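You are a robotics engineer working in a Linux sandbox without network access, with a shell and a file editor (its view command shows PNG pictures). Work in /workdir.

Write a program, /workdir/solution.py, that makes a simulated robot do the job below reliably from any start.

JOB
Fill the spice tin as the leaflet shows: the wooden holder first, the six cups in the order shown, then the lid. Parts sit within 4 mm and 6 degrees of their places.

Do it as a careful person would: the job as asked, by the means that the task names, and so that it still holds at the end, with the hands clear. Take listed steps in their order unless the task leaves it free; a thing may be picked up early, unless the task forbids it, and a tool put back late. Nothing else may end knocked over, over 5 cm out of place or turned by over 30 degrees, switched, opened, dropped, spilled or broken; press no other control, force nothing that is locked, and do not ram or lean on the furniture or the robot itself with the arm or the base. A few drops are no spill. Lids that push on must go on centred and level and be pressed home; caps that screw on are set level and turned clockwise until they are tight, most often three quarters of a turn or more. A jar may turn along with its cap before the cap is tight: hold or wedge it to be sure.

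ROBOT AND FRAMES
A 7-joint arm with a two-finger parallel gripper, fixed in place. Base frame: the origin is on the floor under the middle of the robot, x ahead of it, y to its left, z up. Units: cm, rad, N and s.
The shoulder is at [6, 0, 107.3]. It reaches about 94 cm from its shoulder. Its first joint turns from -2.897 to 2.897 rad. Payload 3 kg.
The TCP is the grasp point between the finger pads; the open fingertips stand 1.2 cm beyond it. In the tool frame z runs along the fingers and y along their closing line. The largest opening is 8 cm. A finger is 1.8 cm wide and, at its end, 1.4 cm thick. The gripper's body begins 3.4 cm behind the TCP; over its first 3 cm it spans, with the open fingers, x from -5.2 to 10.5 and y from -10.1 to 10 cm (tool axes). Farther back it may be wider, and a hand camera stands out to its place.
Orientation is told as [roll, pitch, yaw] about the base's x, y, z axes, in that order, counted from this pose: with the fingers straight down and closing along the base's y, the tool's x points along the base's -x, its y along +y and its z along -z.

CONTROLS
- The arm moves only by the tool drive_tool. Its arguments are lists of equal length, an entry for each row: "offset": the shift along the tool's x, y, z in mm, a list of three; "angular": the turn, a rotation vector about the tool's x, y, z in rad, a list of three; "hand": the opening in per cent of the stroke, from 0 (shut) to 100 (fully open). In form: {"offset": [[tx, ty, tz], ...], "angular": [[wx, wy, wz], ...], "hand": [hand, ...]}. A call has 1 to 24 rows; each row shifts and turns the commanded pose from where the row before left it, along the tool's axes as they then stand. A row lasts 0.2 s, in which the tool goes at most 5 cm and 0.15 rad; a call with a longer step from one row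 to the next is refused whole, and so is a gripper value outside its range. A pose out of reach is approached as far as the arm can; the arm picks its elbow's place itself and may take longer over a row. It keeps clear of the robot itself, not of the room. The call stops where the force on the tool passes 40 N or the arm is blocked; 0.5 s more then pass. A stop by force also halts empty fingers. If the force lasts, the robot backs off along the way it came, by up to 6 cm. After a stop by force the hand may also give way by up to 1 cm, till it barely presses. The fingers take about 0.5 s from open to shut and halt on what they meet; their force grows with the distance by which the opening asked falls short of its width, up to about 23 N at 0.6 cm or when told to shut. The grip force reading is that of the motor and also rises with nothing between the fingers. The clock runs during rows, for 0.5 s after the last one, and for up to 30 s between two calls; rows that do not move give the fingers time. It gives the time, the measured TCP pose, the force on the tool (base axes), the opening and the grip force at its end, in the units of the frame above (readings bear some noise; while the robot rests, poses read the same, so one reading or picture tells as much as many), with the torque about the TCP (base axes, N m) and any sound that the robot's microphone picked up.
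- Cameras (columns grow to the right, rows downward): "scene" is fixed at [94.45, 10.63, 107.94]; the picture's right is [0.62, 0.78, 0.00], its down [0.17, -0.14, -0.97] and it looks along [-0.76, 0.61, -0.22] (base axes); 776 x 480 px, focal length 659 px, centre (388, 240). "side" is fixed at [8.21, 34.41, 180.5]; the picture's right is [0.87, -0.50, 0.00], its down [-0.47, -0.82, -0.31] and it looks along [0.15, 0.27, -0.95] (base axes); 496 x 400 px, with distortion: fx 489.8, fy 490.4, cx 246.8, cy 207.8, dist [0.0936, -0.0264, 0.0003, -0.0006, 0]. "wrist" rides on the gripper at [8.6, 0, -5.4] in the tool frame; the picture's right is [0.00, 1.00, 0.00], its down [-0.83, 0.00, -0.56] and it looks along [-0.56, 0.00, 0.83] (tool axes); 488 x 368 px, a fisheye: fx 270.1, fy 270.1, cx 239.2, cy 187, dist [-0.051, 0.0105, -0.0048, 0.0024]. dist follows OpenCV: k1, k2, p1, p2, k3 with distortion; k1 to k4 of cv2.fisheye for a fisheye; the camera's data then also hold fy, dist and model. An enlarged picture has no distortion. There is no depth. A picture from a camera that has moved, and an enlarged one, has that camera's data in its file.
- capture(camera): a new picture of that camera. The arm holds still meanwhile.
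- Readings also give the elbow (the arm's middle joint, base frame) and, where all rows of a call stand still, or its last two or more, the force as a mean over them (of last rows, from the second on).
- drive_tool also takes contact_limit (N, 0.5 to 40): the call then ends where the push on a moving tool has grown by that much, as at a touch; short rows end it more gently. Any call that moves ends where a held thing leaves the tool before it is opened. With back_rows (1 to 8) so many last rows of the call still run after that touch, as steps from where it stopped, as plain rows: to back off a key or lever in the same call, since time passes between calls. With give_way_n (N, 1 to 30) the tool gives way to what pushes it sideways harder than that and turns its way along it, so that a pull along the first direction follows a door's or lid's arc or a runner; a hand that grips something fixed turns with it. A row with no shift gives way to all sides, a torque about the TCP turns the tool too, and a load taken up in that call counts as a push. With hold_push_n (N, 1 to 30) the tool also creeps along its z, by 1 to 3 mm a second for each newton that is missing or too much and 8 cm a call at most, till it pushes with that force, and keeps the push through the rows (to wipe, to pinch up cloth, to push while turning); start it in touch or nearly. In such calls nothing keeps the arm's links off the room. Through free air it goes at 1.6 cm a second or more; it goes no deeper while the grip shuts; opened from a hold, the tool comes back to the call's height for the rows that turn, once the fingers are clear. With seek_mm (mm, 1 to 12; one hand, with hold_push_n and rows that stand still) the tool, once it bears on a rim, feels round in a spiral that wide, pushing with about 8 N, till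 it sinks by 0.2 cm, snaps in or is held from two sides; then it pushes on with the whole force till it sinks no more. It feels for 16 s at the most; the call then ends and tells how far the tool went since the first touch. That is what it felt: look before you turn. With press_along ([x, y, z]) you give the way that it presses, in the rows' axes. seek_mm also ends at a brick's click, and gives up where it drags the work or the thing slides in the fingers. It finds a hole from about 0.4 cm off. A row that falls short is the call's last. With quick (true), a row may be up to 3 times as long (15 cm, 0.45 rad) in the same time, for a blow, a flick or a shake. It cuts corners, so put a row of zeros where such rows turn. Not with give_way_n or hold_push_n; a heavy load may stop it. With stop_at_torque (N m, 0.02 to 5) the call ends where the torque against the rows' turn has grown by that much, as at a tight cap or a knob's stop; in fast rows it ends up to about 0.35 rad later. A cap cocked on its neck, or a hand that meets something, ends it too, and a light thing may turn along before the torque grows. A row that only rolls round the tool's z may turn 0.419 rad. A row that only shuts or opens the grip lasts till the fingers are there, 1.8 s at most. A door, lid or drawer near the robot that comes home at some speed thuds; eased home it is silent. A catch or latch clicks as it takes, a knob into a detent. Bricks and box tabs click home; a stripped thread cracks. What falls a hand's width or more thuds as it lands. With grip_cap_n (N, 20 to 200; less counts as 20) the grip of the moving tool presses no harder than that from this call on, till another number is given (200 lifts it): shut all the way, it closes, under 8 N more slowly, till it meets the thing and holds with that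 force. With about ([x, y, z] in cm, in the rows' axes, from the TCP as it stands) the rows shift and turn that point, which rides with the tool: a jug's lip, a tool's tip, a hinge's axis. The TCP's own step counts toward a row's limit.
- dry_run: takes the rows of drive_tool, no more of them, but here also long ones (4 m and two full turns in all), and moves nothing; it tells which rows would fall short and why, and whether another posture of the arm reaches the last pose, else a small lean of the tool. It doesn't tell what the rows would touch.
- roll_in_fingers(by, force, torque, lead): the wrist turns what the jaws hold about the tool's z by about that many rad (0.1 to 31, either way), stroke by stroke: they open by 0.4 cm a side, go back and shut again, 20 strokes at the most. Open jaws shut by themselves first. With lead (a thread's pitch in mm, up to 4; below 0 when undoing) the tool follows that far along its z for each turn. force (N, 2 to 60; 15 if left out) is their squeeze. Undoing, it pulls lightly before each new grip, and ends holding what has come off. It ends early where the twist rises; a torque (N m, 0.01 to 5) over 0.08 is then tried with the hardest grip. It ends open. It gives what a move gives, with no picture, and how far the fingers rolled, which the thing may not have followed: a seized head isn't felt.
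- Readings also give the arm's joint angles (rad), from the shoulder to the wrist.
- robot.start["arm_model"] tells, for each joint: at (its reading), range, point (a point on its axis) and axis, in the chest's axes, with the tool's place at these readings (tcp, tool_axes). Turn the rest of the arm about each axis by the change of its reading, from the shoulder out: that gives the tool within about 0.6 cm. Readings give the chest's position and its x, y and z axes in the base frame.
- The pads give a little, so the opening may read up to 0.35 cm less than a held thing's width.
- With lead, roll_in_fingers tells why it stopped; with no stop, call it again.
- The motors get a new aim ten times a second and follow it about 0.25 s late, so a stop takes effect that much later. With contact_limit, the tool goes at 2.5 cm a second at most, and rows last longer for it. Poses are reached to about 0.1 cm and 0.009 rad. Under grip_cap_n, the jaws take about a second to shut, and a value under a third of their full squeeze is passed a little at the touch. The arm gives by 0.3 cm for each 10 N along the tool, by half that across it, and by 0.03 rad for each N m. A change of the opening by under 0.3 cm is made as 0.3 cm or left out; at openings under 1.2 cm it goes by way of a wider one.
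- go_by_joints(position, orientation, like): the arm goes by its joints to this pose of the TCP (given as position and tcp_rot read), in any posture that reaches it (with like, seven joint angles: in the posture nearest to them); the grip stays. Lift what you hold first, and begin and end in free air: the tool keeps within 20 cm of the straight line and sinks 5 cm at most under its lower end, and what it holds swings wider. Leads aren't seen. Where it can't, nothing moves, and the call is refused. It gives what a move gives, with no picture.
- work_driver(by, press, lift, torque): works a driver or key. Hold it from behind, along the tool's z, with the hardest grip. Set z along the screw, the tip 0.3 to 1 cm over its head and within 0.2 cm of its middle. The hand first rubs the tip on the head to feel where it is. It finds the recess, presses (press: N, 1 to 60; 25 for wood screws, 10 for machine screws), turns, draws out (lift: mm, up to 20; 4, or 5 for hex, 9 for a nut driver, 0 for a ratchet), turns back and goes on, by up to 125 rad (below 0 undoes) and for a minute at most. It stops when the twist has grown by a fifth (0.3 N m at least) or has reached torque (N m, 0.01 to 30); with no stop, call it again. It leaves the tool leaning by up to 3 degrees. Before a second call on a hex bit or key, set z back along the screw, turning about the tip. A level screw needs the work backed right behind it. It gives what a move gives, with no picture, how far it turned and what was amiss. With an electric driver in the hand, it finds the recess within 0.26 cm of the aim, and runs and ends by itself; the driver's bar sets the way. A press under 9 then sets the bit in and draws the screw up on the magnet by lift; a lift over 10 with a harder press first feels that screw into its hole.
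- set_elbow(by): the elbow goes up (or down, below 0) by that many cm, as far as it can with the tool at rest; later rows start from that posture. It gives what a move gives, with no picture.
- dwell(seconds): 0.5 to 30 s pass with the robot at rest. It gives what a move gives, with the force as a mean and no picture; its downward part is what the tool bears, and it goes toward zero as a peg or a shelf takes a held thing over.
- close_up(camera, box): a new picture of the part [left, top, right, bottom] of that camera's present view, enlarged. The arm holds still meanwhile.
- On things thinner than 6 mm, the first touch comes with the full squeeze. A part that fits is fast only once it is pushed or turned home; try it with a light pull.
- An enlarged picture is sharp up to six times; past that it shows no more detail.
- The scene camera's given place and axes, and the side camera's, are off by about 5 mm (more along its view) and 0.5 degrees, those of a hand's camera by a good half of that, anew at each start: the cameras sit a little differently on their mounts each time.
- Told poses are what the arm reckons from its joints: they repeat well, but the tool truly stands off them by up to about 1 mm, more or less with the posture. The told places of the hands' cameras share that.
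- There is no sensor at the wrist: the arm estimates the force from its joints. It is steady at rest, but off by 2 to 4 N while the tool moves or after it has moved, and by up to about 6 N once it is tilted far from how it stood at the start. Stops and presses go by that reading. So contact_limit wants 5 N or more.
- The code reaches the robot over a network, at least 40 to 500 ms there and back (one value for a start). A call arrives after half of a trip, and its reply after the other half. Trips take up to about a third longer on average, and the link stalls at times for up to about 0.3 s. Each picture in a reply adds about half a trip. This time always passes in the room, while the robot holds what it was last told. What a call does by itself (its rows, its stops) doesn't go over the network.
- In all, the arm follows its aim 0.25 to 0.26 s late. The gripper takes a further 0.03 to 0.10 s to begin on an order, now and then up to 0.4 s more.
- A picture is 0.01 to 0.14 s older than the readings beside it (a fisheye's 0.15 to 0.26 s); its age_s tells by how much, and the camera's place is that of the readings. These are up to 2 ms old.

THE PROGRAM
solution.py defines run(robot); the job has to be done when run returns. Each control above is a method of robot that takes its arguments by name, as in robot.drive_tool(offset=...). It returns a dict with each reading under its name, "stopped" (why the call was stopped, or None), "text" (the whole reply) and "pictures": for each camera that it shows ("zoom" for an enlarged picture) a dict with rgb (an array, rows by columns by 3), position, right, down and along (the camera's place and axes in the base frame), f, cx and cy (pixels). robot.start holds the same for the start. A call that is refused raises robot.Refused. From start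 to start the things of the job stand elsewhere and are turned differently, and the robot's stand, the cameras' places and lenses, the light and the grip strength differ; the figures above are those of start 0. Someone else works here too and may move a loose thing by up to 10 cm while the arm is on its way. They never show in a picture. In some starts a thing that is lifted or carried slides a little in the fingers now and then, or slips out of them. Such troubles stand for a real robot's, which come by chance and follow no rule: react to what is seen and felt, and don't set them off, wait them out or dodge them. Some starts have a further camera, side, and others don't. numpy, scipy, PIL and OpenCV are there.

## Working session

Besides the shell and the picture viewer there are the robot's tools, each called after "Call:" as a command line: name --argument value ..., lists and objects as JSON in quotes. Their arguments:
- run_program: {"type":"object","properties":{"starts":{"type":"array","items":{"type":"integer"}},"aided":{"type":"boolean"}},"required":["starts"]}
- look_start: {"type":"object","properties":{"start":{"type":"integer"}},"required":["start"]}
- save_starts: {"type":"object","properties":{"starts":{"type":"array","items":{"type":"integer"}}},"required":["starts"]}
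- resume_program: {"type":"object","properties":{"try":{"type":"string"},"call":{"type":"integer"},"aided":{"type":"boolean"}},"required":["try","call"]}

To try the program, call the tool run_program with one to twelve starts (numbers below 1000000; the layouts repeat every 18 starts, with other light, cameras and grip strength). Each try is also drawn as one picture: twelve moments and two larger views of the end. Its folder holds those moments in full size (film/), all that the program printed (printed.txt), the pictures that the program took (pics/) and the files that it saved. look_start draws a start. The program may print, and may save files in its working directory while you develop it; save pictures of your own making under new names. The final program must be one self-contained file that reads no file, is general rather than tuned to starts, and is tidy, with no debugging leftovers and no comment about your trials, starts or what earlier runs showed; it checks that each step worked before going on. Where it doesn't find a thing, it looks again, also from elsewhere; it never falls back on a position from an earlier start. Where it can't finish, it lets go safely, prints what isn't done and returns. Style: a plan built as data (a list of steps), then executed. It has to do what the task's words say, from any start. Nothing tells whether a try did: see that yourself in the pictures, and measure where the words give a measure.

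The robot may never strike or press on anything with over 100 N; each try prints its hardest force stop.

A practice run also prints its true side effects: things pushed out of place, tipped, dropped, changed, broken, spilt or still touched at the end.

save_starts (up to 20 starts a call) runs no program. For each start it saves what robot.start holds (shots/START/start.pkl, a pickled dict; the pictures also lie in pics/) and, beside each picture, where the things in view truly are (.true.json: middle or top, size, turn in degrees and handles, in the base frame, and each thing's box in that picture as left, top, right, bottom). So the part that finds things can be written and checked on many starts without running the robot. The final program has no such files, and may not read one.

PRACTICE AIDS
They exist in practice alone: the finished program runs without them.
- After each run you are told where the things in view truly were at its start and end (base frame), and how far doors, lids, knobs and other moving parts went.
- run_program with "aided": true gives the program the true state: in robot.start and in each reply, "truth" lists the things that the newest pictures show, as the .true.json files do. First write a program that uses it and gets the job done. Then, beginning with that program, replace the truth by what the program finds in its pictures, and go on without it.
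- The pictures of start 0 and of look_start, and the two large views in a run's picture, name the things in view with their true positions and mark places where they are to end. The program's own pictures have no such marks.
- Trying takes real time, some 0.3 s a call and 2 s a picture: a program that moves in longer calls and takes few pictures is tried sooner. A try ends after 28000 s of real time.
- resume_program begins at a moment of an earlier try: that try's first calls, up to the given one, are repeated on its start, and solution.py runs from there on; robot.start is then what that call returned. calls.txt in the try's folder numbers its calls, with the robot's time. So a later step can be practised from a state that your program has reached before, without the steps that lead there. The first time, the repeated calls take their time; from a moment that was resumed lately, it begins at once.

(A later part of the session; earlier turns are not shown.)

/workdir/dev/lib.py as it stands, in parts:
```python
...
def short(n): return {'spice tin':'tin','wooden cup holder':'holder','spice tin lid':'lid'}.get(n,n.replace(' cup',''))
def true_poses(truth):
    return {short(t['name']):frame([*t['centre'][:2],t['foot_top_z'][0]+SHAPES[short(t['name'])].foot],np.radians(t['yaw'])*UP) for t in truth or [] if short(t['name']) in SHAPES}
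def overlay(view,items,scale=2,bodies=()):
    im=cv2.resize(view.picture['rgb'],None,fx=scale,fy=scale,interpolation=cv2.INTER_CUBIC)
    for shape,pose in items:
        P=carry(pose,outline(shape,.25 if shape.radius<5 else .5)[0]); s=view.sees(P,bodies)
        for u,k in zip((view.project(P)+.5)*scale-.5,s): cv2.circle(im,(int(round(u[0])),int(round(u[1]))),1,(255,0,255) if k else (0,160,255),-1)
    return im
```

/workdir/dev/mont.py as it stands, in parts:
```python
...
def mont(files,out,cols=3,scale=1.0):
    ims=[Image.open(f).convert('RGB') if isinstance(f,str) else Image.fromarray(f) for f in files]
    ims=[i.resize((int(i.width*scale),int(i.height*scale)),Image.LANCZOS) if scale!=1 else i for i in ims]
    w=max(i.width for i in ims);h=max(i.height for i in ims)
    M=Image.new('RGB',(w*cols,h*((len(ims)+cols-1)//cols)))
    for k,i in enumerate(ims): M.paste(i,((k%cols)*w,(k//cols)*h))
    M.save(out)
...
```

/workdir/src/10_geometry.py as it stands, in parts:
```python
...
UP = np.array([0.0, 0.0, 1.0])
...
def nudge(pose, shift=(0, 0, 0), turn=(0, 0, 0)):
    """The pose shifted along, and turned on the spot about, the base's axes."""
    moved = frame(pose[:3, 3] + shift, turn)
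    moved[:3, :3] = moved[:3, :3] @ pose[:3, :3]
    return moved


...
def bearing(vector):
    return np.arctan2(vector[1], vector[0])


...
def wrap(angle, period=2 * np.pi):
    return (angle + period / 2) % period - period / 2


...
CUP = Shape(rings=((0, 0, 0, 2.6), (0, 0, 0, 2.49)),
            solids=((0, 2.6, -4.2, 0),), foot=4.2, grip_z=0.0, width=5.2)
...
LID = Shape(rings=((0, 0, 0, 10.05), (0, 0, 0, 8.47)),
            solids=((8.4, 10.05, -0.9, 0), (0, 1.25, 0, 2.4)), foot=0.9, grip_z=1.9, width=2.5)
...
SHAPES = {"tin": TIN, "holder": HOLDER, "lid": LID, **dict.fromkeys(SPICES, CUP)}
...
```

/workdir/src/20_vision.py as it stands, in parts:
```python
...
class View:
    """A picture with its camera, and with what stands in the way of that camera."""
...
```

```bash
cd /workdir && cat src/30_arm.py; echo ------; cat dev/lib.py; echo -----; cat dev/c3.py; echo -----; cat dev/gather.py; echo ----; cat dev/show.py
```

```text
# ---------------------------------------------------------------- arm

SHOULDER = np.array([6.0, 0.0, 107.3])
FINGERS_DOWN = frame(turn=(0, np.pi, 0))
ARM_REACH = 71.2            # shoulder to wrist, just short of a stretched elbow
TWIST_RANGE = (-1.8, 3.35)  # the hand's heading against the arm's azimuth
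STROKE = 8.0


class Trouble(Exception):
    """A step has not worked and may be tried again."""


class Slipped(Trouble):
    """The part has left the fingers."""


def azimuth(position):
    return bearing(position - SHOULDER)


def tool_pose(position, heading, lean=0.0):
    """Fingers down, camera behind; leaning points the fingers towards the heading."""
    return frame(position, heading * UP) @ frame(turn=(0, -lean, 0)) @ FINGERS_DOWN


def heading_of(tool):
    return bearing(tool[:3, 1]) - np.pi / 2


def twist_of(tool):
    middle = np.mean(TWIST_RANGE)
    return middle + wrap(heading_of(tool) - azimuth(tool[:3, 3]) - middle)


def overreach(tool):
    """How far the wrist would lie beyond the arm's reach; below 0 where it is within."""
    flange = tool[:3, 3] - 20.7 * tool[:3, 2] - SHOULDER
    along = flange @ tool[:3, 2]
    across = np.linalg.norm(flange - along * tool[:3, 2])
    return np.hypot(along, across - 8.8) - ARM_REACH


def reachable(tool):
    return overreach(tool) <= 0 and TWIST_RANGE[0] <= twist_of(tool) <= TWIST_RANGE[1]


def within_reach(tool):
    """The pose, drawn towards the robot as far as its reach demands."""
    while overreach(tool) > 0.3:
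        tool = nudge(tool, -0.1 * direction(azimuth(tool[:3, 3])))
    return tool


def path_between(start, goal, step):
    """Poses along a straight line, eased at both ends, turning the way the wrist allows."""
    upright = [nudge(p, turn=-heading_of(p) * UP)[:3, :3] for p in (start, goal)]
    bend = Rotation.from_matrix(upright[1] @ upright[0].T).as_rotvec()
    shift, twist = goal[:3, 3] - start[:3, 3], twist_of(goal) - twist_of(start)
    swing = abs(twist) + abs(wrap(azimuth(goal[:3, 3]) - azimuth(start[:3, 3])))
    rows = max(np.linalg.norm(shift) / step, np.hypot(swing, np.linalg.norm(bend)) / 0.115)
    speeds = np.ones(max(1, int(np.ceil(rows))))
    if len(speeds) > 2:
        speeds = np.r_[1 / 3, 2 / 3, speeds[2:], 2 / 3, 1 / 3]
    poses = []
    for part in np.cumsum(speeds) / speeds.sum():
        pose = frame(start[:3, 3] + part * shift, part * bend)
        pose[:3, :3] = pose[:3, :3] @ upright[0]
        heading = azimuth(pose[:3, 3]) + twist_of(start) + part * twist
        poses.append(within_reach(nudge(pose, turn=heading * UP)))
    return poses


class Arm:
    """Moves the tool to absolute poses."""

    def __init__(self, robot):
        self.robot = robot
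        self.reading = robot.start
        self.aim = self.pose
        self.gap = STROKE
        self.holding = False

    @property
    def pose(self):
        turn = Rotation.from_euler("xyz", self.reading["tcp_rot"]).as_rotvec()
        return frame(self.reading["position"], turn) @ FINGERS_DOWN

    @property
    def opening(self):
        return self.reading["opening"]

    def drive(self, poses, **options):
        """Run through the poses. False if a touch or a limit has ended the move early."""
        for first in range(0, len(poses), 24):
            chunk = poses[first:first + 24]
            steps = [relative(a, b) for a, b in zip([self.aim] + chunk, chunk)]
            self.reading = self.robot.drive_tool(
                offset=[(10 * step[:3, 3]).tolist() for step in steps],
                angular=[Rotation.from_matrix(step[:3, :3]).as_rotvec().tolist() for step in steps],
                hand=[100 * self.gap / STROKE] * len(steps), **options)
            stopped = self.reading["stopped"]
            self.follow(chunk[-1], stopped)
            if self.holding and (self.opening < 1.0 or "left the tool" in (stopped or "")):
                self.holding = False
                raise Slipped("it slipped out of the fingers")
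            if stopped:
                return False
        return True

    def follow(self, aim, stopped):
        """Keep track of the pose that the robot itself takes for the commanded one."""
        miss = relative(aim, self.pose)
        turn = Rotation.from_matrix(miss[:3, :3]).as_rotvec()
        share = 1.0 if stopped or np.linalg.norm(miss[:3, 3]) > 0.8 else 0.15
        self.aim = aim @ frame(share * miss[:3, 3], share * turn)

    def move(self, *goals, step=3.0, **options):
        poses = [self.aim]
        for goal in goals:
            poses += path_between(poses[-1], goal, step)
        return self.drive(poses[1:] + [poses[-1]], **options)

    def set_gap(self, gap):
        self.gap = float(np.clip(gap, 0, STROKE))
        self.drive([self.aim] * 2)

------
import sys,pickle,glob,json,time
sys.path.insert(0,'/workdir/dev'); from mont import mont
for f in sorted(glob.glob('/workdir/src/[0-9]*.py')): exec(compile(open(f).read(),f,'exec'))
np.set_printoptions(precision=3,suppress=True,linewidth=200)
def short(n): return {'spice tin':'tin','wooden cup holder':'holder','spice tin lid':'lid'}.get(n,n.replace(' cup',''))
def true_poses(truth):
    return {short(t['name']):frame([*t['centre'][:2],t['foot_top_z'][0]+SHAPES[short(t['name'])].foot],np.radians(t['yaw'])*UP) for t in truth or [] if short(t['name']) in SHAPES}
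def overlay(view,items,scale=2,bodies=()):
    im=cv2.resize(view.picture['rgb'],None,fx=scale,fy=scale,interpolation=cv2.INTER_CUBIC)
    for shape,pose in items:
        P=carry(pose,outline(shape,.25 if shape.radius<5 else .5)[0]); s=view.sees(P,bodies)
        for u,k in zip((view.project(P)+.5)*scale-.5,s): cv2.circle(im,(int(round(u[0])),int(round(u[1]))),1,(255,0,255) if k else (0,160,255),-1)
    return im
-----
exec(open('dev/lib.py').read())
import collections
views=[]
for f in sorted(glob.glob('runs/005*/log.pkl')):
    log=pickle.load(open(f,'rb')); T={}
    for l in log: T.update(true_poses(l['truth']))
    for l in log:
        if l['cam']=='wrist' and (l['tag']=='survey' or l['tag'].startswith('look')): views.append((l['pic'],l['tool'],T,l['tag'][:4]))
for i in range(18):
    s=pickle.load(open(f'shots/{i}/start.pkl','rb')); T={}
    for c in ('scene','side'): T.update(true_poses(json.load(open(f'shots/{i}/pics/000_{c}.true.json'))['things']))
    for c in ('scene','side'): views.append((s['pictures'][c],None,T,c))
S=collections.defaultdict(list);F=collections.defaultdict(list); t0=time.time()
for pic,tool,T,tag in views:
    v=View(pic,tool=tool,opening=8); tc=v.table_colour()
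    if tc is None: print('none',tag); continue
    c=v.position+22*direction(azimuth(v.position)) if tag=='surv' else v.position if tag=='look' else T['tin'][:3,3]
    for names in (SPICES,['tin'],['lid'],['holder']):
        for n,(s,p) in spot(v,names,74+SHAPES[names[0]].foot,c,50 if tag!='look' else 30,tc).items():
            e=np.linalg.norm(p-T[n][:3,3])
            if e<(2 if tool is not None else 5): S[tag,n].append(s)
            else: F[tag,n].append(s)
print((time.time()-t0)/len(views))
for k in sorted(S): print(k,len(S[k]),np.percentile(S[k],[0,10,25,50]).round(2),'false',len(F[k]),np.sort(F[k])[::-1][:3].round(2))
-----

import pickle
np.set_printoptions(precision=3,suppress=True,linewidth=200)
def run(robot):
    arm=Arm(robot); log=[]
    T={t['name']:np.array(t['centre']) for t in robot.start['truth']}
    def keep(tag,r):
        for c,p in r['pictures'].items(): log.append(dict(tag=tag,cam=c,pic=p,tool=arm.pose,opening=arm.opening,truth=r.get('truth')))
        return p
    def go(g):
        ok=arm.move(g); e=relative(g,arm.pose); print(ok,arm.reading['stopped'],'err',e[:3,3],Rotation.from_matrix(e[:3,:3]).as_rotvec(),round(overreach(g),2),arm.reading['joint angles'])
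    def zoom(tag,w,c,r):
        P=circle(c,r,24)-w['position']; x,y,z=P@w['right'],P@w['down'],P@w['along']; rr=np.hypot(x,y); t=np.arctan2(rr,z); t=t*(1-.051*t*t)
        u,v=w['f']*x/rr*t+w['cx'],w['f']*y/rr*t+w['cy']
        keep(tag,robot.close_up(camera='wrist',box=[int(max(0,u.min())),int(max(0,v.min())),int(min(488,u.max())),int(min(368,v.max()))]))
    a0=azimuth(T['spice tin'])
    for d in (-.55,0,.55):
        p=SHOULDER+46*direction(a0+d); p[2]=108
        go(tool_pose(p,a0+d,-.12)); keep('survey',robot.capture(camera='wrist'))
    cups=[n for n in T if n.endswith(' cup')]; n=min(cups,key=lambda n:abs(np.linalg.norm((T[n]-SHOULDER)[:2])-52)); c=T[n]+[0,0,2.1]; az=azimuth(c)
    for tw,lean,h in [(0,0,16),(-1.5,-.35,8),(0,.3,9),(1.5,-.35,8),(3.1,0,8)]:
        g=tool_pose(c+[0,0,h],az+tw,lean); go(g); w=keep('cal '+n,robot.capture(camera='wrist')); zoom('cal '+n,w,c,3.4)
    for n,h in (('wooden cup holder',75.8),('spice tin',79.2),('spice tin lid',74.9)):
        c=np.r_[T[n][:2],h]; az=azimuth(c)
        for tw,lean,z in ((np.pi,-.5,90),(0,0,97)):
            g=within_reach(tool_pose(np.r_[c[:2],z]-direction(az)*(0 if tw else 6),az+tw,lean)); go(g); w=keep('look '+n,robot.capture(camera='wrist')); zoom('look '+n,w,c,10.8)
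    pickle.dump(log,open('log.pkl','wb'))
----
import sys,pickle,re,cv2; sys.path.insert(0,'/workdir/dev'); from mont import mont
log=pickle.load(open(sys.argv[1]+'/log.pkl','rb')); ims=[]
for l in log:
    if re.search(sys.argv[2],l['cam']+' '+l['tag']):
        im=l['pic']['rgb'].copy(); cv2.putText(im,l['tag'],(5,15),0,.5,(255,255,0),1); ims.append(im)
mont(ims,'/tmp/a.png',int(sys.argv[3]),float(sys.argv[4]))
```

View /workdir/start0/pics/000_scene.png

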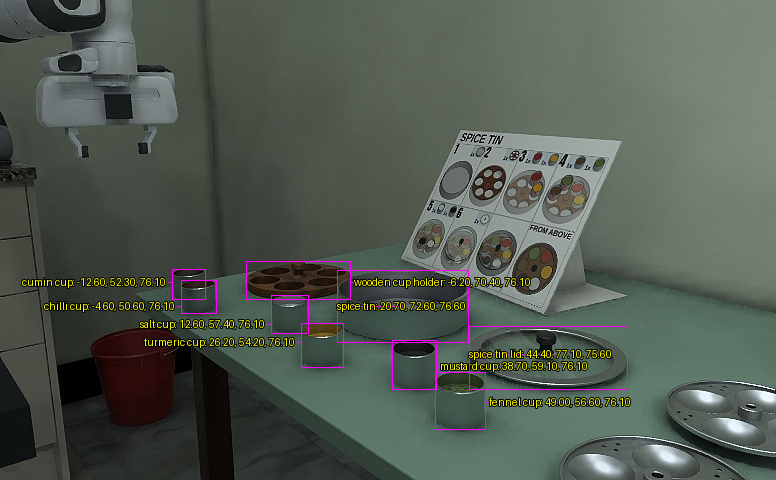

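```bash
cd /workdir && python dev/show.py runs/005_start8 'wrist (survey|look)' 3 1.0; cat dev/mont.py; python -c "
import json;print(json.dumps(json.load(open('shots/0/pics/000_side.true.json')))[:2500])"
```

```text
import sys
from PIL import Image
def mont(files,out,cols=3,scale=1.0):
    ims=[Image.open(f).convert('RGB') if isinstance(f,str) else Image.fromarray(f) for f in files]
    ims=[i.resize((int(i.width*scale),int(i.height*scale)),Image.LANCZOS) if scale!=1 else i for i in ims]
    w=max(i.width for i in ims);h=max(i.height for i in ims)
    M=Image.new('RGB',(w*cols,h*((len(ims)+cols-1)//cols)))
    for k,i in enumerate(ims): M.paste(i,((k%cols)*w,(k//cols)*h))
    M.save(out)
if __name__=='__main__': mont(sys.argv[4:],sys.argv[1],int(sys.argv[2]),float(sys.argv[3]))
{"time_s": 0.0, "things": [{"name": "spice tin", "centre": [20.7, 72.6, 76.6], "size": [20.0, 20.0, 5.2], "yaw": 180.0, "tilt": 0, "foot_top_z": [74.0, 79.2], "box": [162, 140, 252, 230]}, {"name": "wooden cup holder", "centre": [-6.2, 70.4, 76.1], "size": [18.9, 18.9, 4.3], "yaw": -167.0, "tilt": 0, "foot_top_z": [74.0, 78.3], "box": [59, 212, 149, 299]}, {"name": "turmeric cup", "centre": [26.2, 54.2, 76.1], "size": [5.2, 5.2, 4.2], "yaw": -119.0, "tilt": 0, "foot_top_z": [74.0, 78.2], "box": [258, 229, 283, 256]}, {"name": "chilli cup", "centre": [-4.6, 50.6, 76.1], "size": [5.2, 5.2, 4.2], "yaw": -162.0, "tilt": 0, "foot_top_z": [74.0, 78.2], "box": [136, 316, 166, 345]}, {"name": "fennel cup", "centre": [49.0, 56.6, 76.1], "size": [5.2, 5.2, 4.2], "yaw": -144.0, "tilt": 0, "foot_top_z": [74.0, 78.2], "box": [338, 170, 364, 198]}, {"name": "cumin cup", "centre": [-12.6, 52.3, 76.1], "size": [5.2, 5.2, 4.2], "yaw": -83.0, "tilt": 0, "foot_top_z": [74.0, 78.2], "box": [95, 330, 127, 359]}, {"name":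 "mustard cup", "centre": [38.7, 59.1, 76.1], "size": [5.2, 5.2, 4.2], "yaw": -15.0, "tilt": 0, "foot_top_z": [74.0, 78.2], "box": [294, 183, 319, 210]}, {"name": "salt cup", "centre": [12.6, 57.4, 76.1], "size": [5.2, 5.2, 4.2], "yaw": 114.0, "tilt": 0, "foot_top_z": [74.0, 78.2], "box": [195, 247, 221, 274]}, {"name": "spice tin lid", "centre": [44.4, 77.1, 75.6], "size": [20.1, 20.1, 3.3], "yaw": 82.0, "tilt": 0, "foot_top_z": [74.0, 77.3], "box": [243, 89, 328, 165]}]}
```

View /tmp/a.png

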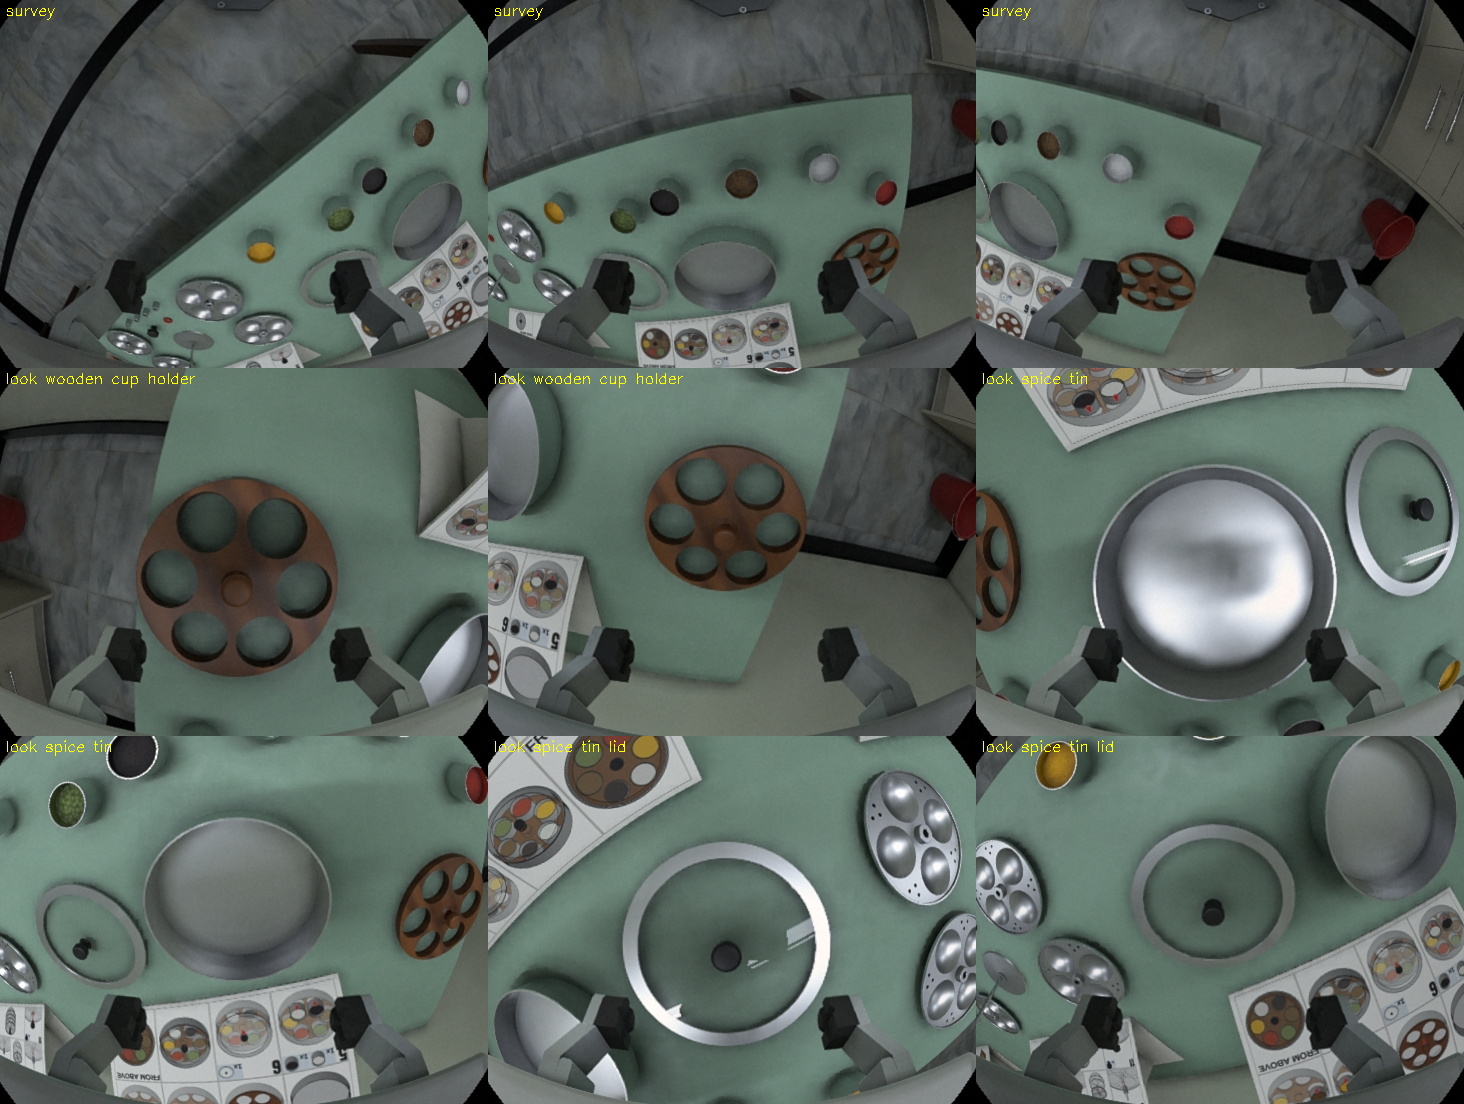

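```bash
cd /workdir && cat > dev/f1.py <<'EOF'
exec(open('dev/lib.py').read())
ims=[]
for f in sorted(glob.glob('runs/005*/log.pkl')):
    log=pickle.load(open(f,'rb')); T={}
    for l in log: T.update(true_poses(l['truth']))
    print(f)
    for l in log:
        if l['tag'].startswith('cal'):
            n=short(l['tag'][4:]); v=View(l['pic'],tool=l['tool'],opening=8); t0=time.time()
            p,q=fit(v,CUP,T[n],[1,1,.8,0,0,0])
            print('  ',n,l['cam'],(p-T[n])[:3,3],round(q,2),round(time.time()-t0,2), round(l['pic']['f']))
            if l['cam']=='zoom': ims.append(overlay(v,[(CUP,p)],1))
mont(ims,'/tmp/a.png',5,.62)
EOF
python dev/f1.py
```

```text
runs/005_start0/log.pkl
   chilli wrist [ 0.106 -0.062 -0.715] 0.91 0.09 270
   chilli zoom [ 0.154 -0.376  0.109] 1.0 0.12 1578
   chilli wrist [ 0.11  -0.152 -0.578] 0.52 0.1 270
   chilli zoom [-0.15  -0.225  0.177] 1.0 0.12 1183
   chilli wrist [ 0.059  0.068 -0.536] 0.56 0.1 270
   chilli zoom [ 0.144 -0.371 -0.005] 1.0 0.12 1034
   chilli wrist [-0.031 -0.045 -0.682] 0.51 0.1 270
   chilli zoom [ 0.262 -0.028  0.167] 1.0 0.12 1195
   chilli wrist [ 0.018 -0.269 -0.578] 0.6 0.09 270
   chilli zoom [-0.037  0.103  0.073] 0.99 0.12 1100
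runs/005_start11/log.pkl
   fennel wrist [ 0.599  0.261 -1.37 ] 0.79 0.08 270
   fennel zoom [ 0.412  0.026 -0.598] 1.0 0.13 1573
   fennel wrist [ 0.052 -0.542 -0.753] 0.56 0.1 270
   fennel zoom [-0.061 -0.497 -0.698] 0.99 0.12 1183
   fennel wrist [ 0.727  0.562 -0.968] 0.66 0.09 270
   fennel zoom [ 0.477  0.193 -0.469] 1.0 0.12 1024
   fennel wrist [-0.09   0.307 -1.046] 0.61 0.1 270
   fennel zoom [-0.051  0.255 -0.709] 1.0 0.12 1195
   fennel wrist [-0.703 -0.478 -0.964] 0.65 0.09 270
   fennel zoom [-0.595 -0.282 -0.595] 1.0 0.13 1100
runs/005_start13/log.pkl
   turmeric wrist [ 0.297 -0.014 -0.922] 0.85 0.08 270
   turmeric zoom [ 0.032  0.006 -0.21 ] 1.0 0.12 1551
   turmeric wrist [ 0.067 -0.179 -0.71 ] 0.6 0.1 270
   turmeric zoom [ 0.128 -0.004 -0.193] 0.94 0.13 1195
   turmeric wrist [ 0.532 -0.042 -0.735] 0.63 0.09 270
   turmeric zoom [ 0.074 -0.032 -0.192] 0.98 0.12 1011
   turmeric wrist [ 0.044  0.121 -0.948] 0.62 0.1 270
   turmeric zoom [-0.001 -0.167 -0.172] 1.0 0.12 1195
   turmeric wrist [-0.36  -0.149 -0.885] 0.62 0.09 270
   turmeric zoom [ 0.057 -0.172 -0.211] 1.0 0.12 1116
runs/005_start16/log.pkl
   cumin wrist [-0.281  0.248 -0.708] 0.97 0.08 270
   cumin zoom [-0.209 -0.092  0.177] 1.0 0.13 1576
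   cumin wrist [ 0.392  0.179 -0.591] 0.53 0.09 270
   cumin zoom [0.158 0.101 0.124] 0.99 0.12 1195
   cumin wrist [-0.293  0.3   -0.35 ] 0.6 0.09 270
   cumin zoom [-0.196 -0.155  0.171] 1.0 0.12 1025
   cumin wrist [-0.467 -0.417 -0.722] 0.53 0.1 270
   cumin zoom [-0.148 -0.389  0.095] 1.0 0.12 1186
   cumin wrist [ 0.295 -0.518 -0.289] 0.59 0.1 270
   cumin zoom [ 0.236 -0.229  0.191] 1.0 0.12 1100
runs/005_start2/log.pkl
   salt wrist [ 0.061 -0.418  0.205] 0.72 0.08 270
   salt zoom [ 0.09  -0.38   0.515] 1.0 0.13 1573
   salt wrist [-0.063 -0.364  0.268] 0.62 0.11 270
   salt zoom [-0.051 -0.357  0.489] 0.98 0.14 1183
   salt wrist [ 0.163 -0.513  0.322] 0.73 0.11 270
   salt zoom [ 0.156 -0.542  0.397] 0.98 0.13 1024
   salt wrist [-0.064 -0.018  0.126] 0.62 0.11 270
   salt zoom [ 0.004 -0.001  0.534] 0.98 0.13 1195
   salt wrist [-0.191  0.051  0.49 ] 0.65 0.1 270
   salt zoom [-0.18   0.047  0.471] 0.91 0.13 1100
runs/005_start8/log.pkl
   salt wrist [ 0.2   -0.006  0.445] 0.68 0.08 270
   salt zoom [ 0.341  0.159 -0.044] 0.98 0.14 1548
   salt wrist [ 0.187  0.053 -0.256] 0.71 0.11 270
   salt zoom [ 0.237  0.036 -0.116] 0.99 0.14 1186
   salt wrist [ 0.32   0.207 -0.069] 0.8 0.1 270
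   salt zoom [ 0.303  0.202 -0.022] 0.97 0.12 1008
   salt wrist [0.256 0.239 0.138] 0.62 0.1 270
   salt zoom [ 0.179  0.293 -0.132] 0.99 0.12 1183
   salt wrist [0.214 0.247 0.182] 0.7 0.1 270
   salt zoom [ 0.036  0.103 -0.094] 0.95 0.12 1136
```

View /tmp/a.png

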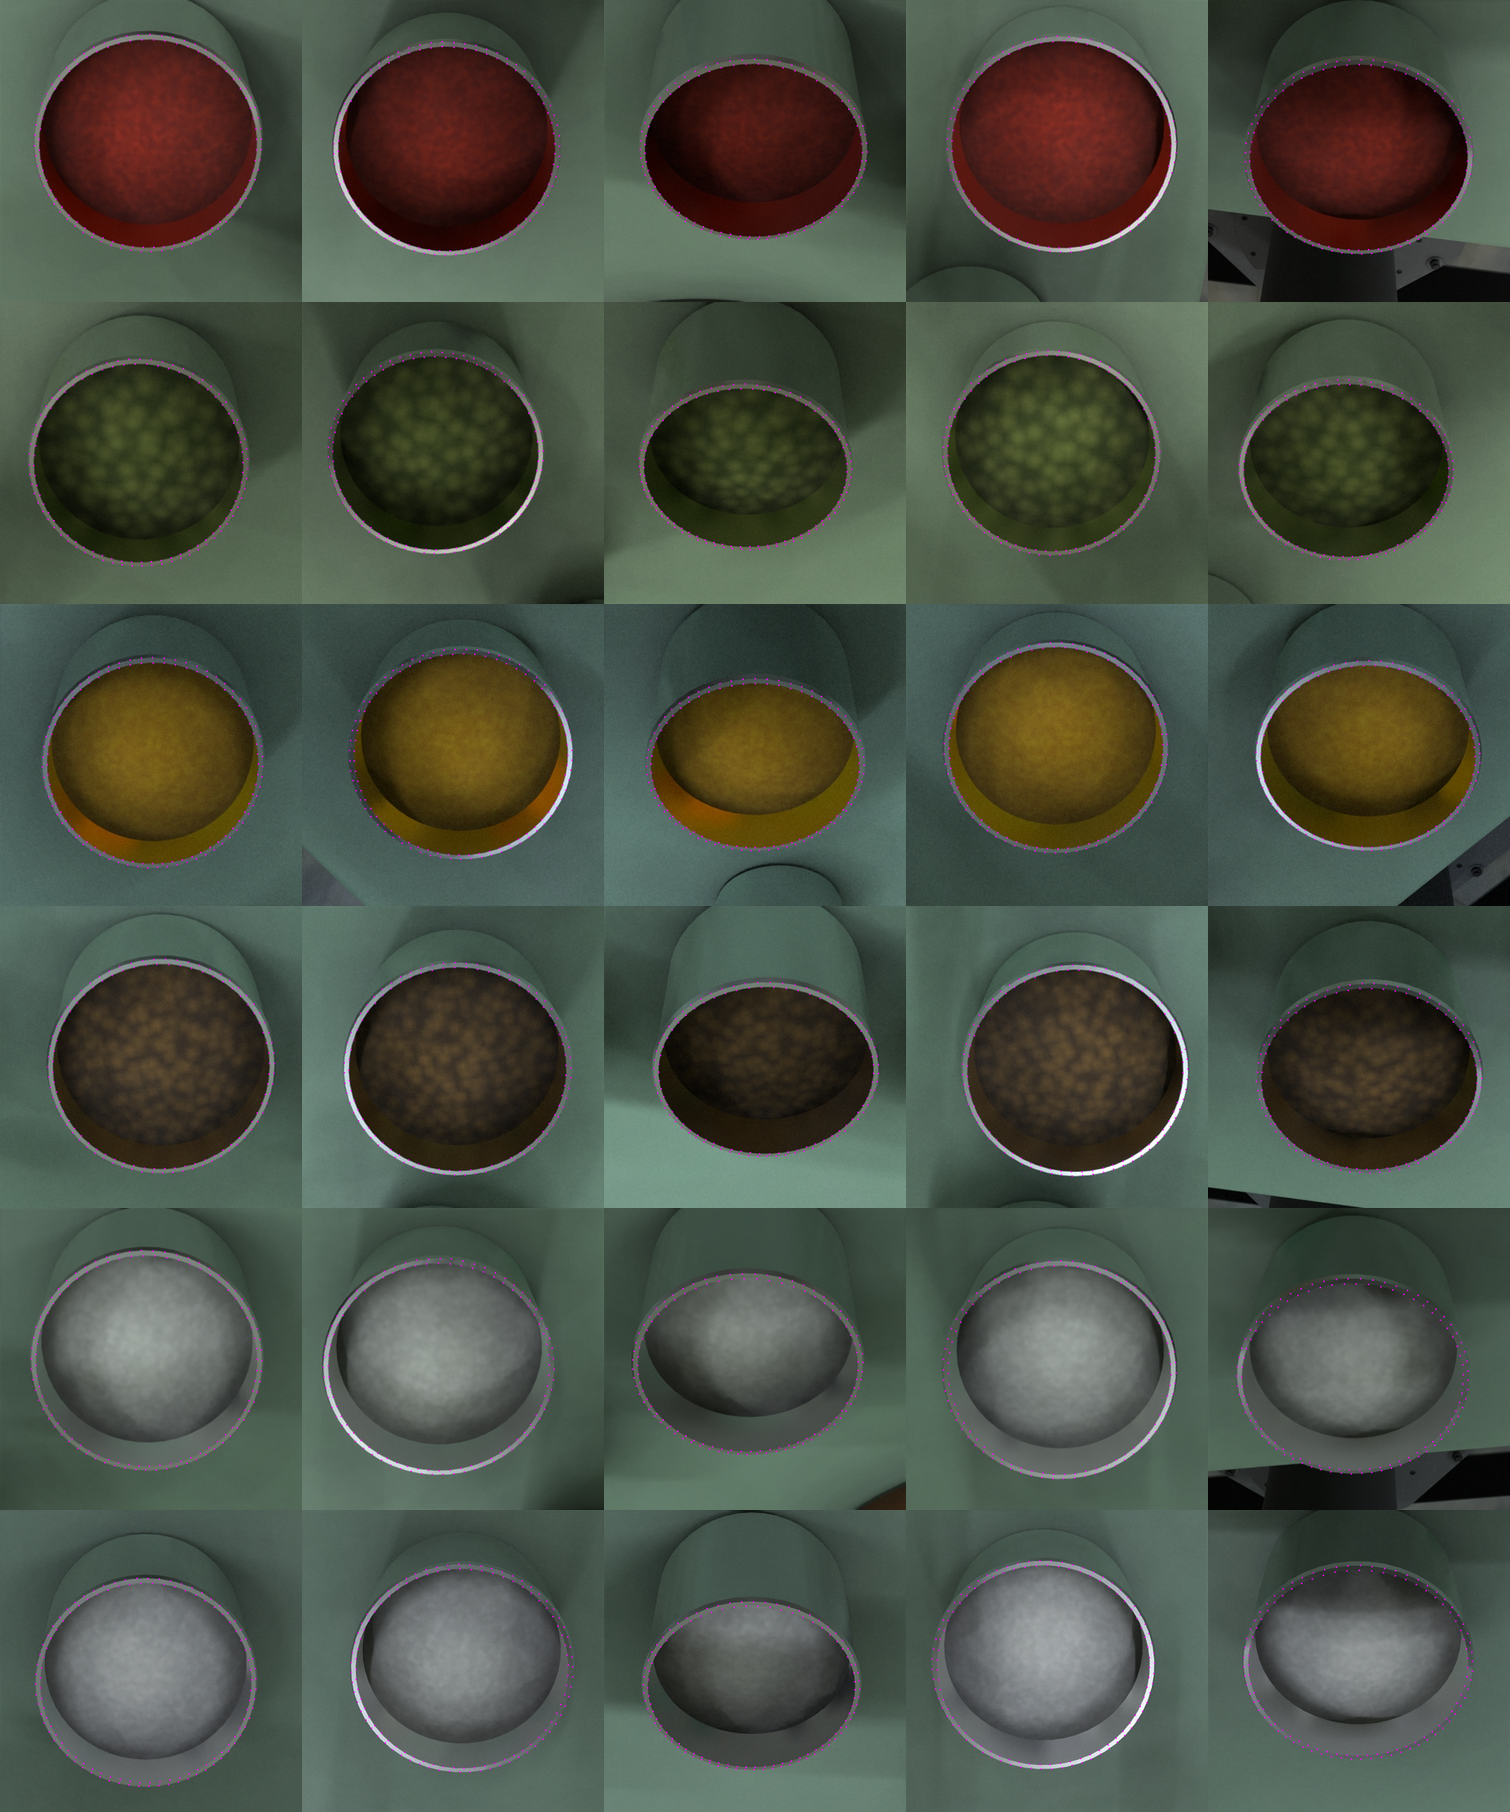

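```bash
cd /workdir && cat > dev/f2.py <<'EOF'
exec(open('dev/lib.py').read())
def calib(obs,scale=False):
    def pred(x,i):
        pic,loc=obs[i]; told=np.column_stack([pic[a] for a in ('right','down','along')])
        return pic['position']+told@(x[:3]+Rotation.from_rotvec(x[3:6]).apply(loc*(1+x[9])))
    def res(x): return np.r_[np.concatenate([(pred(x,i)-x[6:9])/.05 for i in range(len(obs))]),x[:3]/.3,x[3:6]/.006,x[9]/(1 if scale else 1e-5)]
    x0=np.zeros(10); x0[6:9]=pred(x0,0); s=least_squares(res,x0); cov=np.linalg.inv(s.jac.T@s.jac)
    return s.x,np.sqrt(np.diag(cov)),s.fun[:3*len(obs)]*.05
mounts={}
for f in sorted(glob.glob('runs/005*/log.pkl')):
    log=pickle.load(open(f,'rb')); T={}
    for l in log: T.update(true_poses(l['truth']))
    obs=[]
    for l in log:
        if l['tag'].startswith('cal') and l['cam']=='zoom':
            n=short(l['tag'][4:]); v=View(l['pic'],tool=l['tool'],opening=8)
            p,q=fit(v,CUP,T[n],[1,1,.8,0,0,0]); obs.append((l['pic'],(p[:3,3]-v.position)@v.axes))
    for sc in (True,False):
        x,sd,r=calib(obs,sc); print(f[9:16],x[:3],x[3:6]*1000,'cup err',x[6:9]-T[n][:3,3],'scale',round(x[9],4),'rms',r.std().round(3),abs(r).max().round(3))
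    print('    sd',sd)
    mounts[f]=x[:6]
    for l in log:
        if l['tag'].startswith('look') and l['cam']=='zoom':
            n=short(l['tag'][5:]); v=View(l['pic'],x[:6],tool=l['tool'],opening=8)
            g=T[n]
            best=max((fit(v,SHAPES[n],nudge(g,turn=a*UP),[1,1,.5,0,0,.3 if n=='holder' else 0]) for a in ((0,.52) if n=='holder' else (0,))),key=lambda r:r[1])
            p,q=best
            print('      ',n,(p-T[n])[:3,3],round(q,2),np.degrees(wrap(bearing(p[:3,0])-bearing(g[:3,0]),np.pi/3)).round(1),round(l['pic']['f']))
pickle.dump(mounts,open('/tmp/mounts.pkl','wb'))
EOF
python dev/f2.py
```

```text
start0/ [0.042 0.156 0.142] [-0.697  0.462 -0.497] cup err [ 0.05  -0.125 -0.002] scale 0.0043 rms 0.009 0.016
start0/ [0.042 0.166 0.179] [-1.038  0.477 -0.49 ] cup err [ 0.049 -0.125  0.04 ] scale 0.0 rms 0.01 0.021
    sd [0.085 0.083 0.081 0.004 0.005 0.005 0.024 0.025 0.092 0.   ]
       holder [ 0.043 -0.069 -0.094] 0.99 0.7 475
       holder [ 0.014 -0.057 -0.092] 0.98 0.7 620
       tin [ 0.049 -0.223 -0.079] 1.0 0.0 387
       tin [ 0.055 -0.038 -0.082] 0.97 -0.0 563
       lid [ 0.034 -0.163 -0.07 ] 0.7 0.0 498
       lid [ 0.065  0.006 -0.068] 0.74 -0.0 646
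start11 [ 0.269 -0.041 -0.615] [-0.251  2.73   0.14 ] cup err [-0.087 -0.119 -0.054] scale -0.0036 rms 0.013 0.03
start11 [ 0.27 -0.05 -0.65] [0.059 2.723 0.119] cup err [-0.087 -0.119 -0.091] scale -0.0 rms 0.012 0.031
    sd [0.089 0.086 0.081 0.004 0.005 0.005 0.024 0.024 0.092 0.   ]
       holder [ 0.007 -0.053 -0.236] 0.99 -0.4 477
       holder [-0.008 -0.069 -0.273] 0.97 -0.4 622
       tin [-0.114 -0.179 -0.233] 1.0 0.0 390
       tin [-0.086  0.014 -0.266] 0.93 0.0 558
       lid [-0.071 -0.187 -0.224] 0.72 0.0 494
       lid [-0.007 -0.051 -0.23 ] 0.76 -0.0 637
start13 [-0.045  0.099 -0.101] [-0.742 -1.544 -0.972] cup err [ 0.057 -0.093 -0.034] scale -0.0015 rms 0.011 0.019
start13 [-0.045  0.095 -0.114] [-0.617 -1.546 -0.971] cup err [ 0.057 -0.093 -0.049] scale -0.0 rms 0.011 0.019
    sd [0.087 0.085 0.081 0.004 0.005 0.005 0.025 0.024 0.091 0.   ]
       holder [ 0.121 -0.144 -0.211] 0.99 0.0 474
       holder [ 0.027 -0.14  -0.203] 0.97 0.1 619
       tin [-0.    -0.168 -0.209] 0.99 0.0 389
       tin [ 0.085 -0.073 -0.178] 0.95 -0.0 562
       lid [ 0.097 -0.09  -0.152] 0.62 -0.0 496
       lid [ 0.143 -0.031 -0.219] 0.75 -0.0 635
start16 [-0.188 -0.227  0.124] [ 0.664 -0.997  0.078] cup err [ 0.019 -0.155 -0.085] scale 0.0011 rms 0.011 0.025
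start16 [-0.188 -0.224  0.135] [ 0.569 -0.996  0.08 ] cup err [ 0.019 -0.155 -0.073] scale 0.0 rms 0.012 0.023
    sd [0.085 0.084 0.082 0.004 0.005 0.005 0.024 0.025 0.092 0.   ]
       holder [ 0.085 -0.163 -0.226] 0.99 -0.1 477
       holder [ 0.076 -0.173 -0.262] 0.97 -0.0 623
       tin [ 0.078 -0.236 -0.214] 1.0 0.0 390
       tin [ 0.07  -0.089 -0.243] 0.96 0.0 559
       lid [ 0.031 -0.236 -0.202] 0.67 -0.0 495
       lid [ 0.057 -0.087 -0.259] 0.74 0.0 633
start2/ [ 0.205 -0.119  0.441] [ 0.946 -1.779 -0.635] cup err [-0.032 -0.179 -0.07 ] scale 0.0076 rms 0.016 0.033
start2/ [ 0.204 -0.099  0.505] [ 0.304 -1.772 -0.647] cup err [-0.032 -0.179  0.007] scale 0.0 rms 0.019 0.034
    sd [0.084 0.082 0.082 0.004 0.005 0.005 0.024 0.025 0.092 0.   ]
       holder [-0.036 -0.149 -0.187] 0.98 -0.1 474
       holder [-0.071 -0.109 -0.148] 0.98 -0.1 624
       tin [-0.079 -0.175 -0.12 ] 1.0 -0.0 390
       tin [-0.067 -0.007 -0.109] 0.98 0.0 567
       lid [-0.066 -0.167 -0.132] 0.68 0.0 498
       lid [-0.026  0.023 -0.163] 0.78 0.0 637
start8/ [ 0.039 -0.123 -0.113] [-0.827  2.31   0.371] cup err [ 0.188  0.152 -0.096] scale 0.0036 rms 0.012 0.019
start8/ [ 0.039 -0.113 -0.08 ] [-1.122  2.302  0.37 ] cup err [ 0.188  0.152 -0.06 ] scale 0.0 rms 0.014 0.026
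    sd [0.087 0.085 0.082 0.004 0.005 0.005 0.024 0.024 0.092 0.   ]
       holder [ 0.155  0.111 -0.23 ] 1.0 0.1 474
       holder [ 0.211  0.097 -0.207] 0.97 0.1 616
       tin [ 0.107  0.075 -0.213] 1.0 -0.0 388
       tin [ 0.298  0.129 -0.192] 0.98 -0.0 556
       lid [ 0.092  0.156 -0.222] 0.63 -0.0 499
       lid [ 0.283  0.123 -0.202] 0.77 -0.0 665
```

```bash
cd /workdir && cat > dev/f3.py <<'EOF'
exec(open('dev/lib.py').read())
mounts=pickle.load(open('/tmp/mounts.pkl','rb')); ims=[]
for f in sorted(glob.glob('runs/005*/log.pkl'))[:2]:
    log=pickle.load(open(f,'rb')); T={}
    for l in log: T.update(true_poses(l['truth']))
    for l in log:
        if l['tag'].startswith('look spice tin lid') and l['cam']=='zoom':
            v=View(l['pic'],mounts[f],tool=l['tool'],opening=8)
            p,q=fit(v,LID,T['lid'],[1,1,.5,0,0,0]); ims.append(overlay(v,[(LID,p)],2))
mont(ims,'/tmp/a.png',2,.9)
EOF
python dev/f3.py
```

```text
(no output)
```

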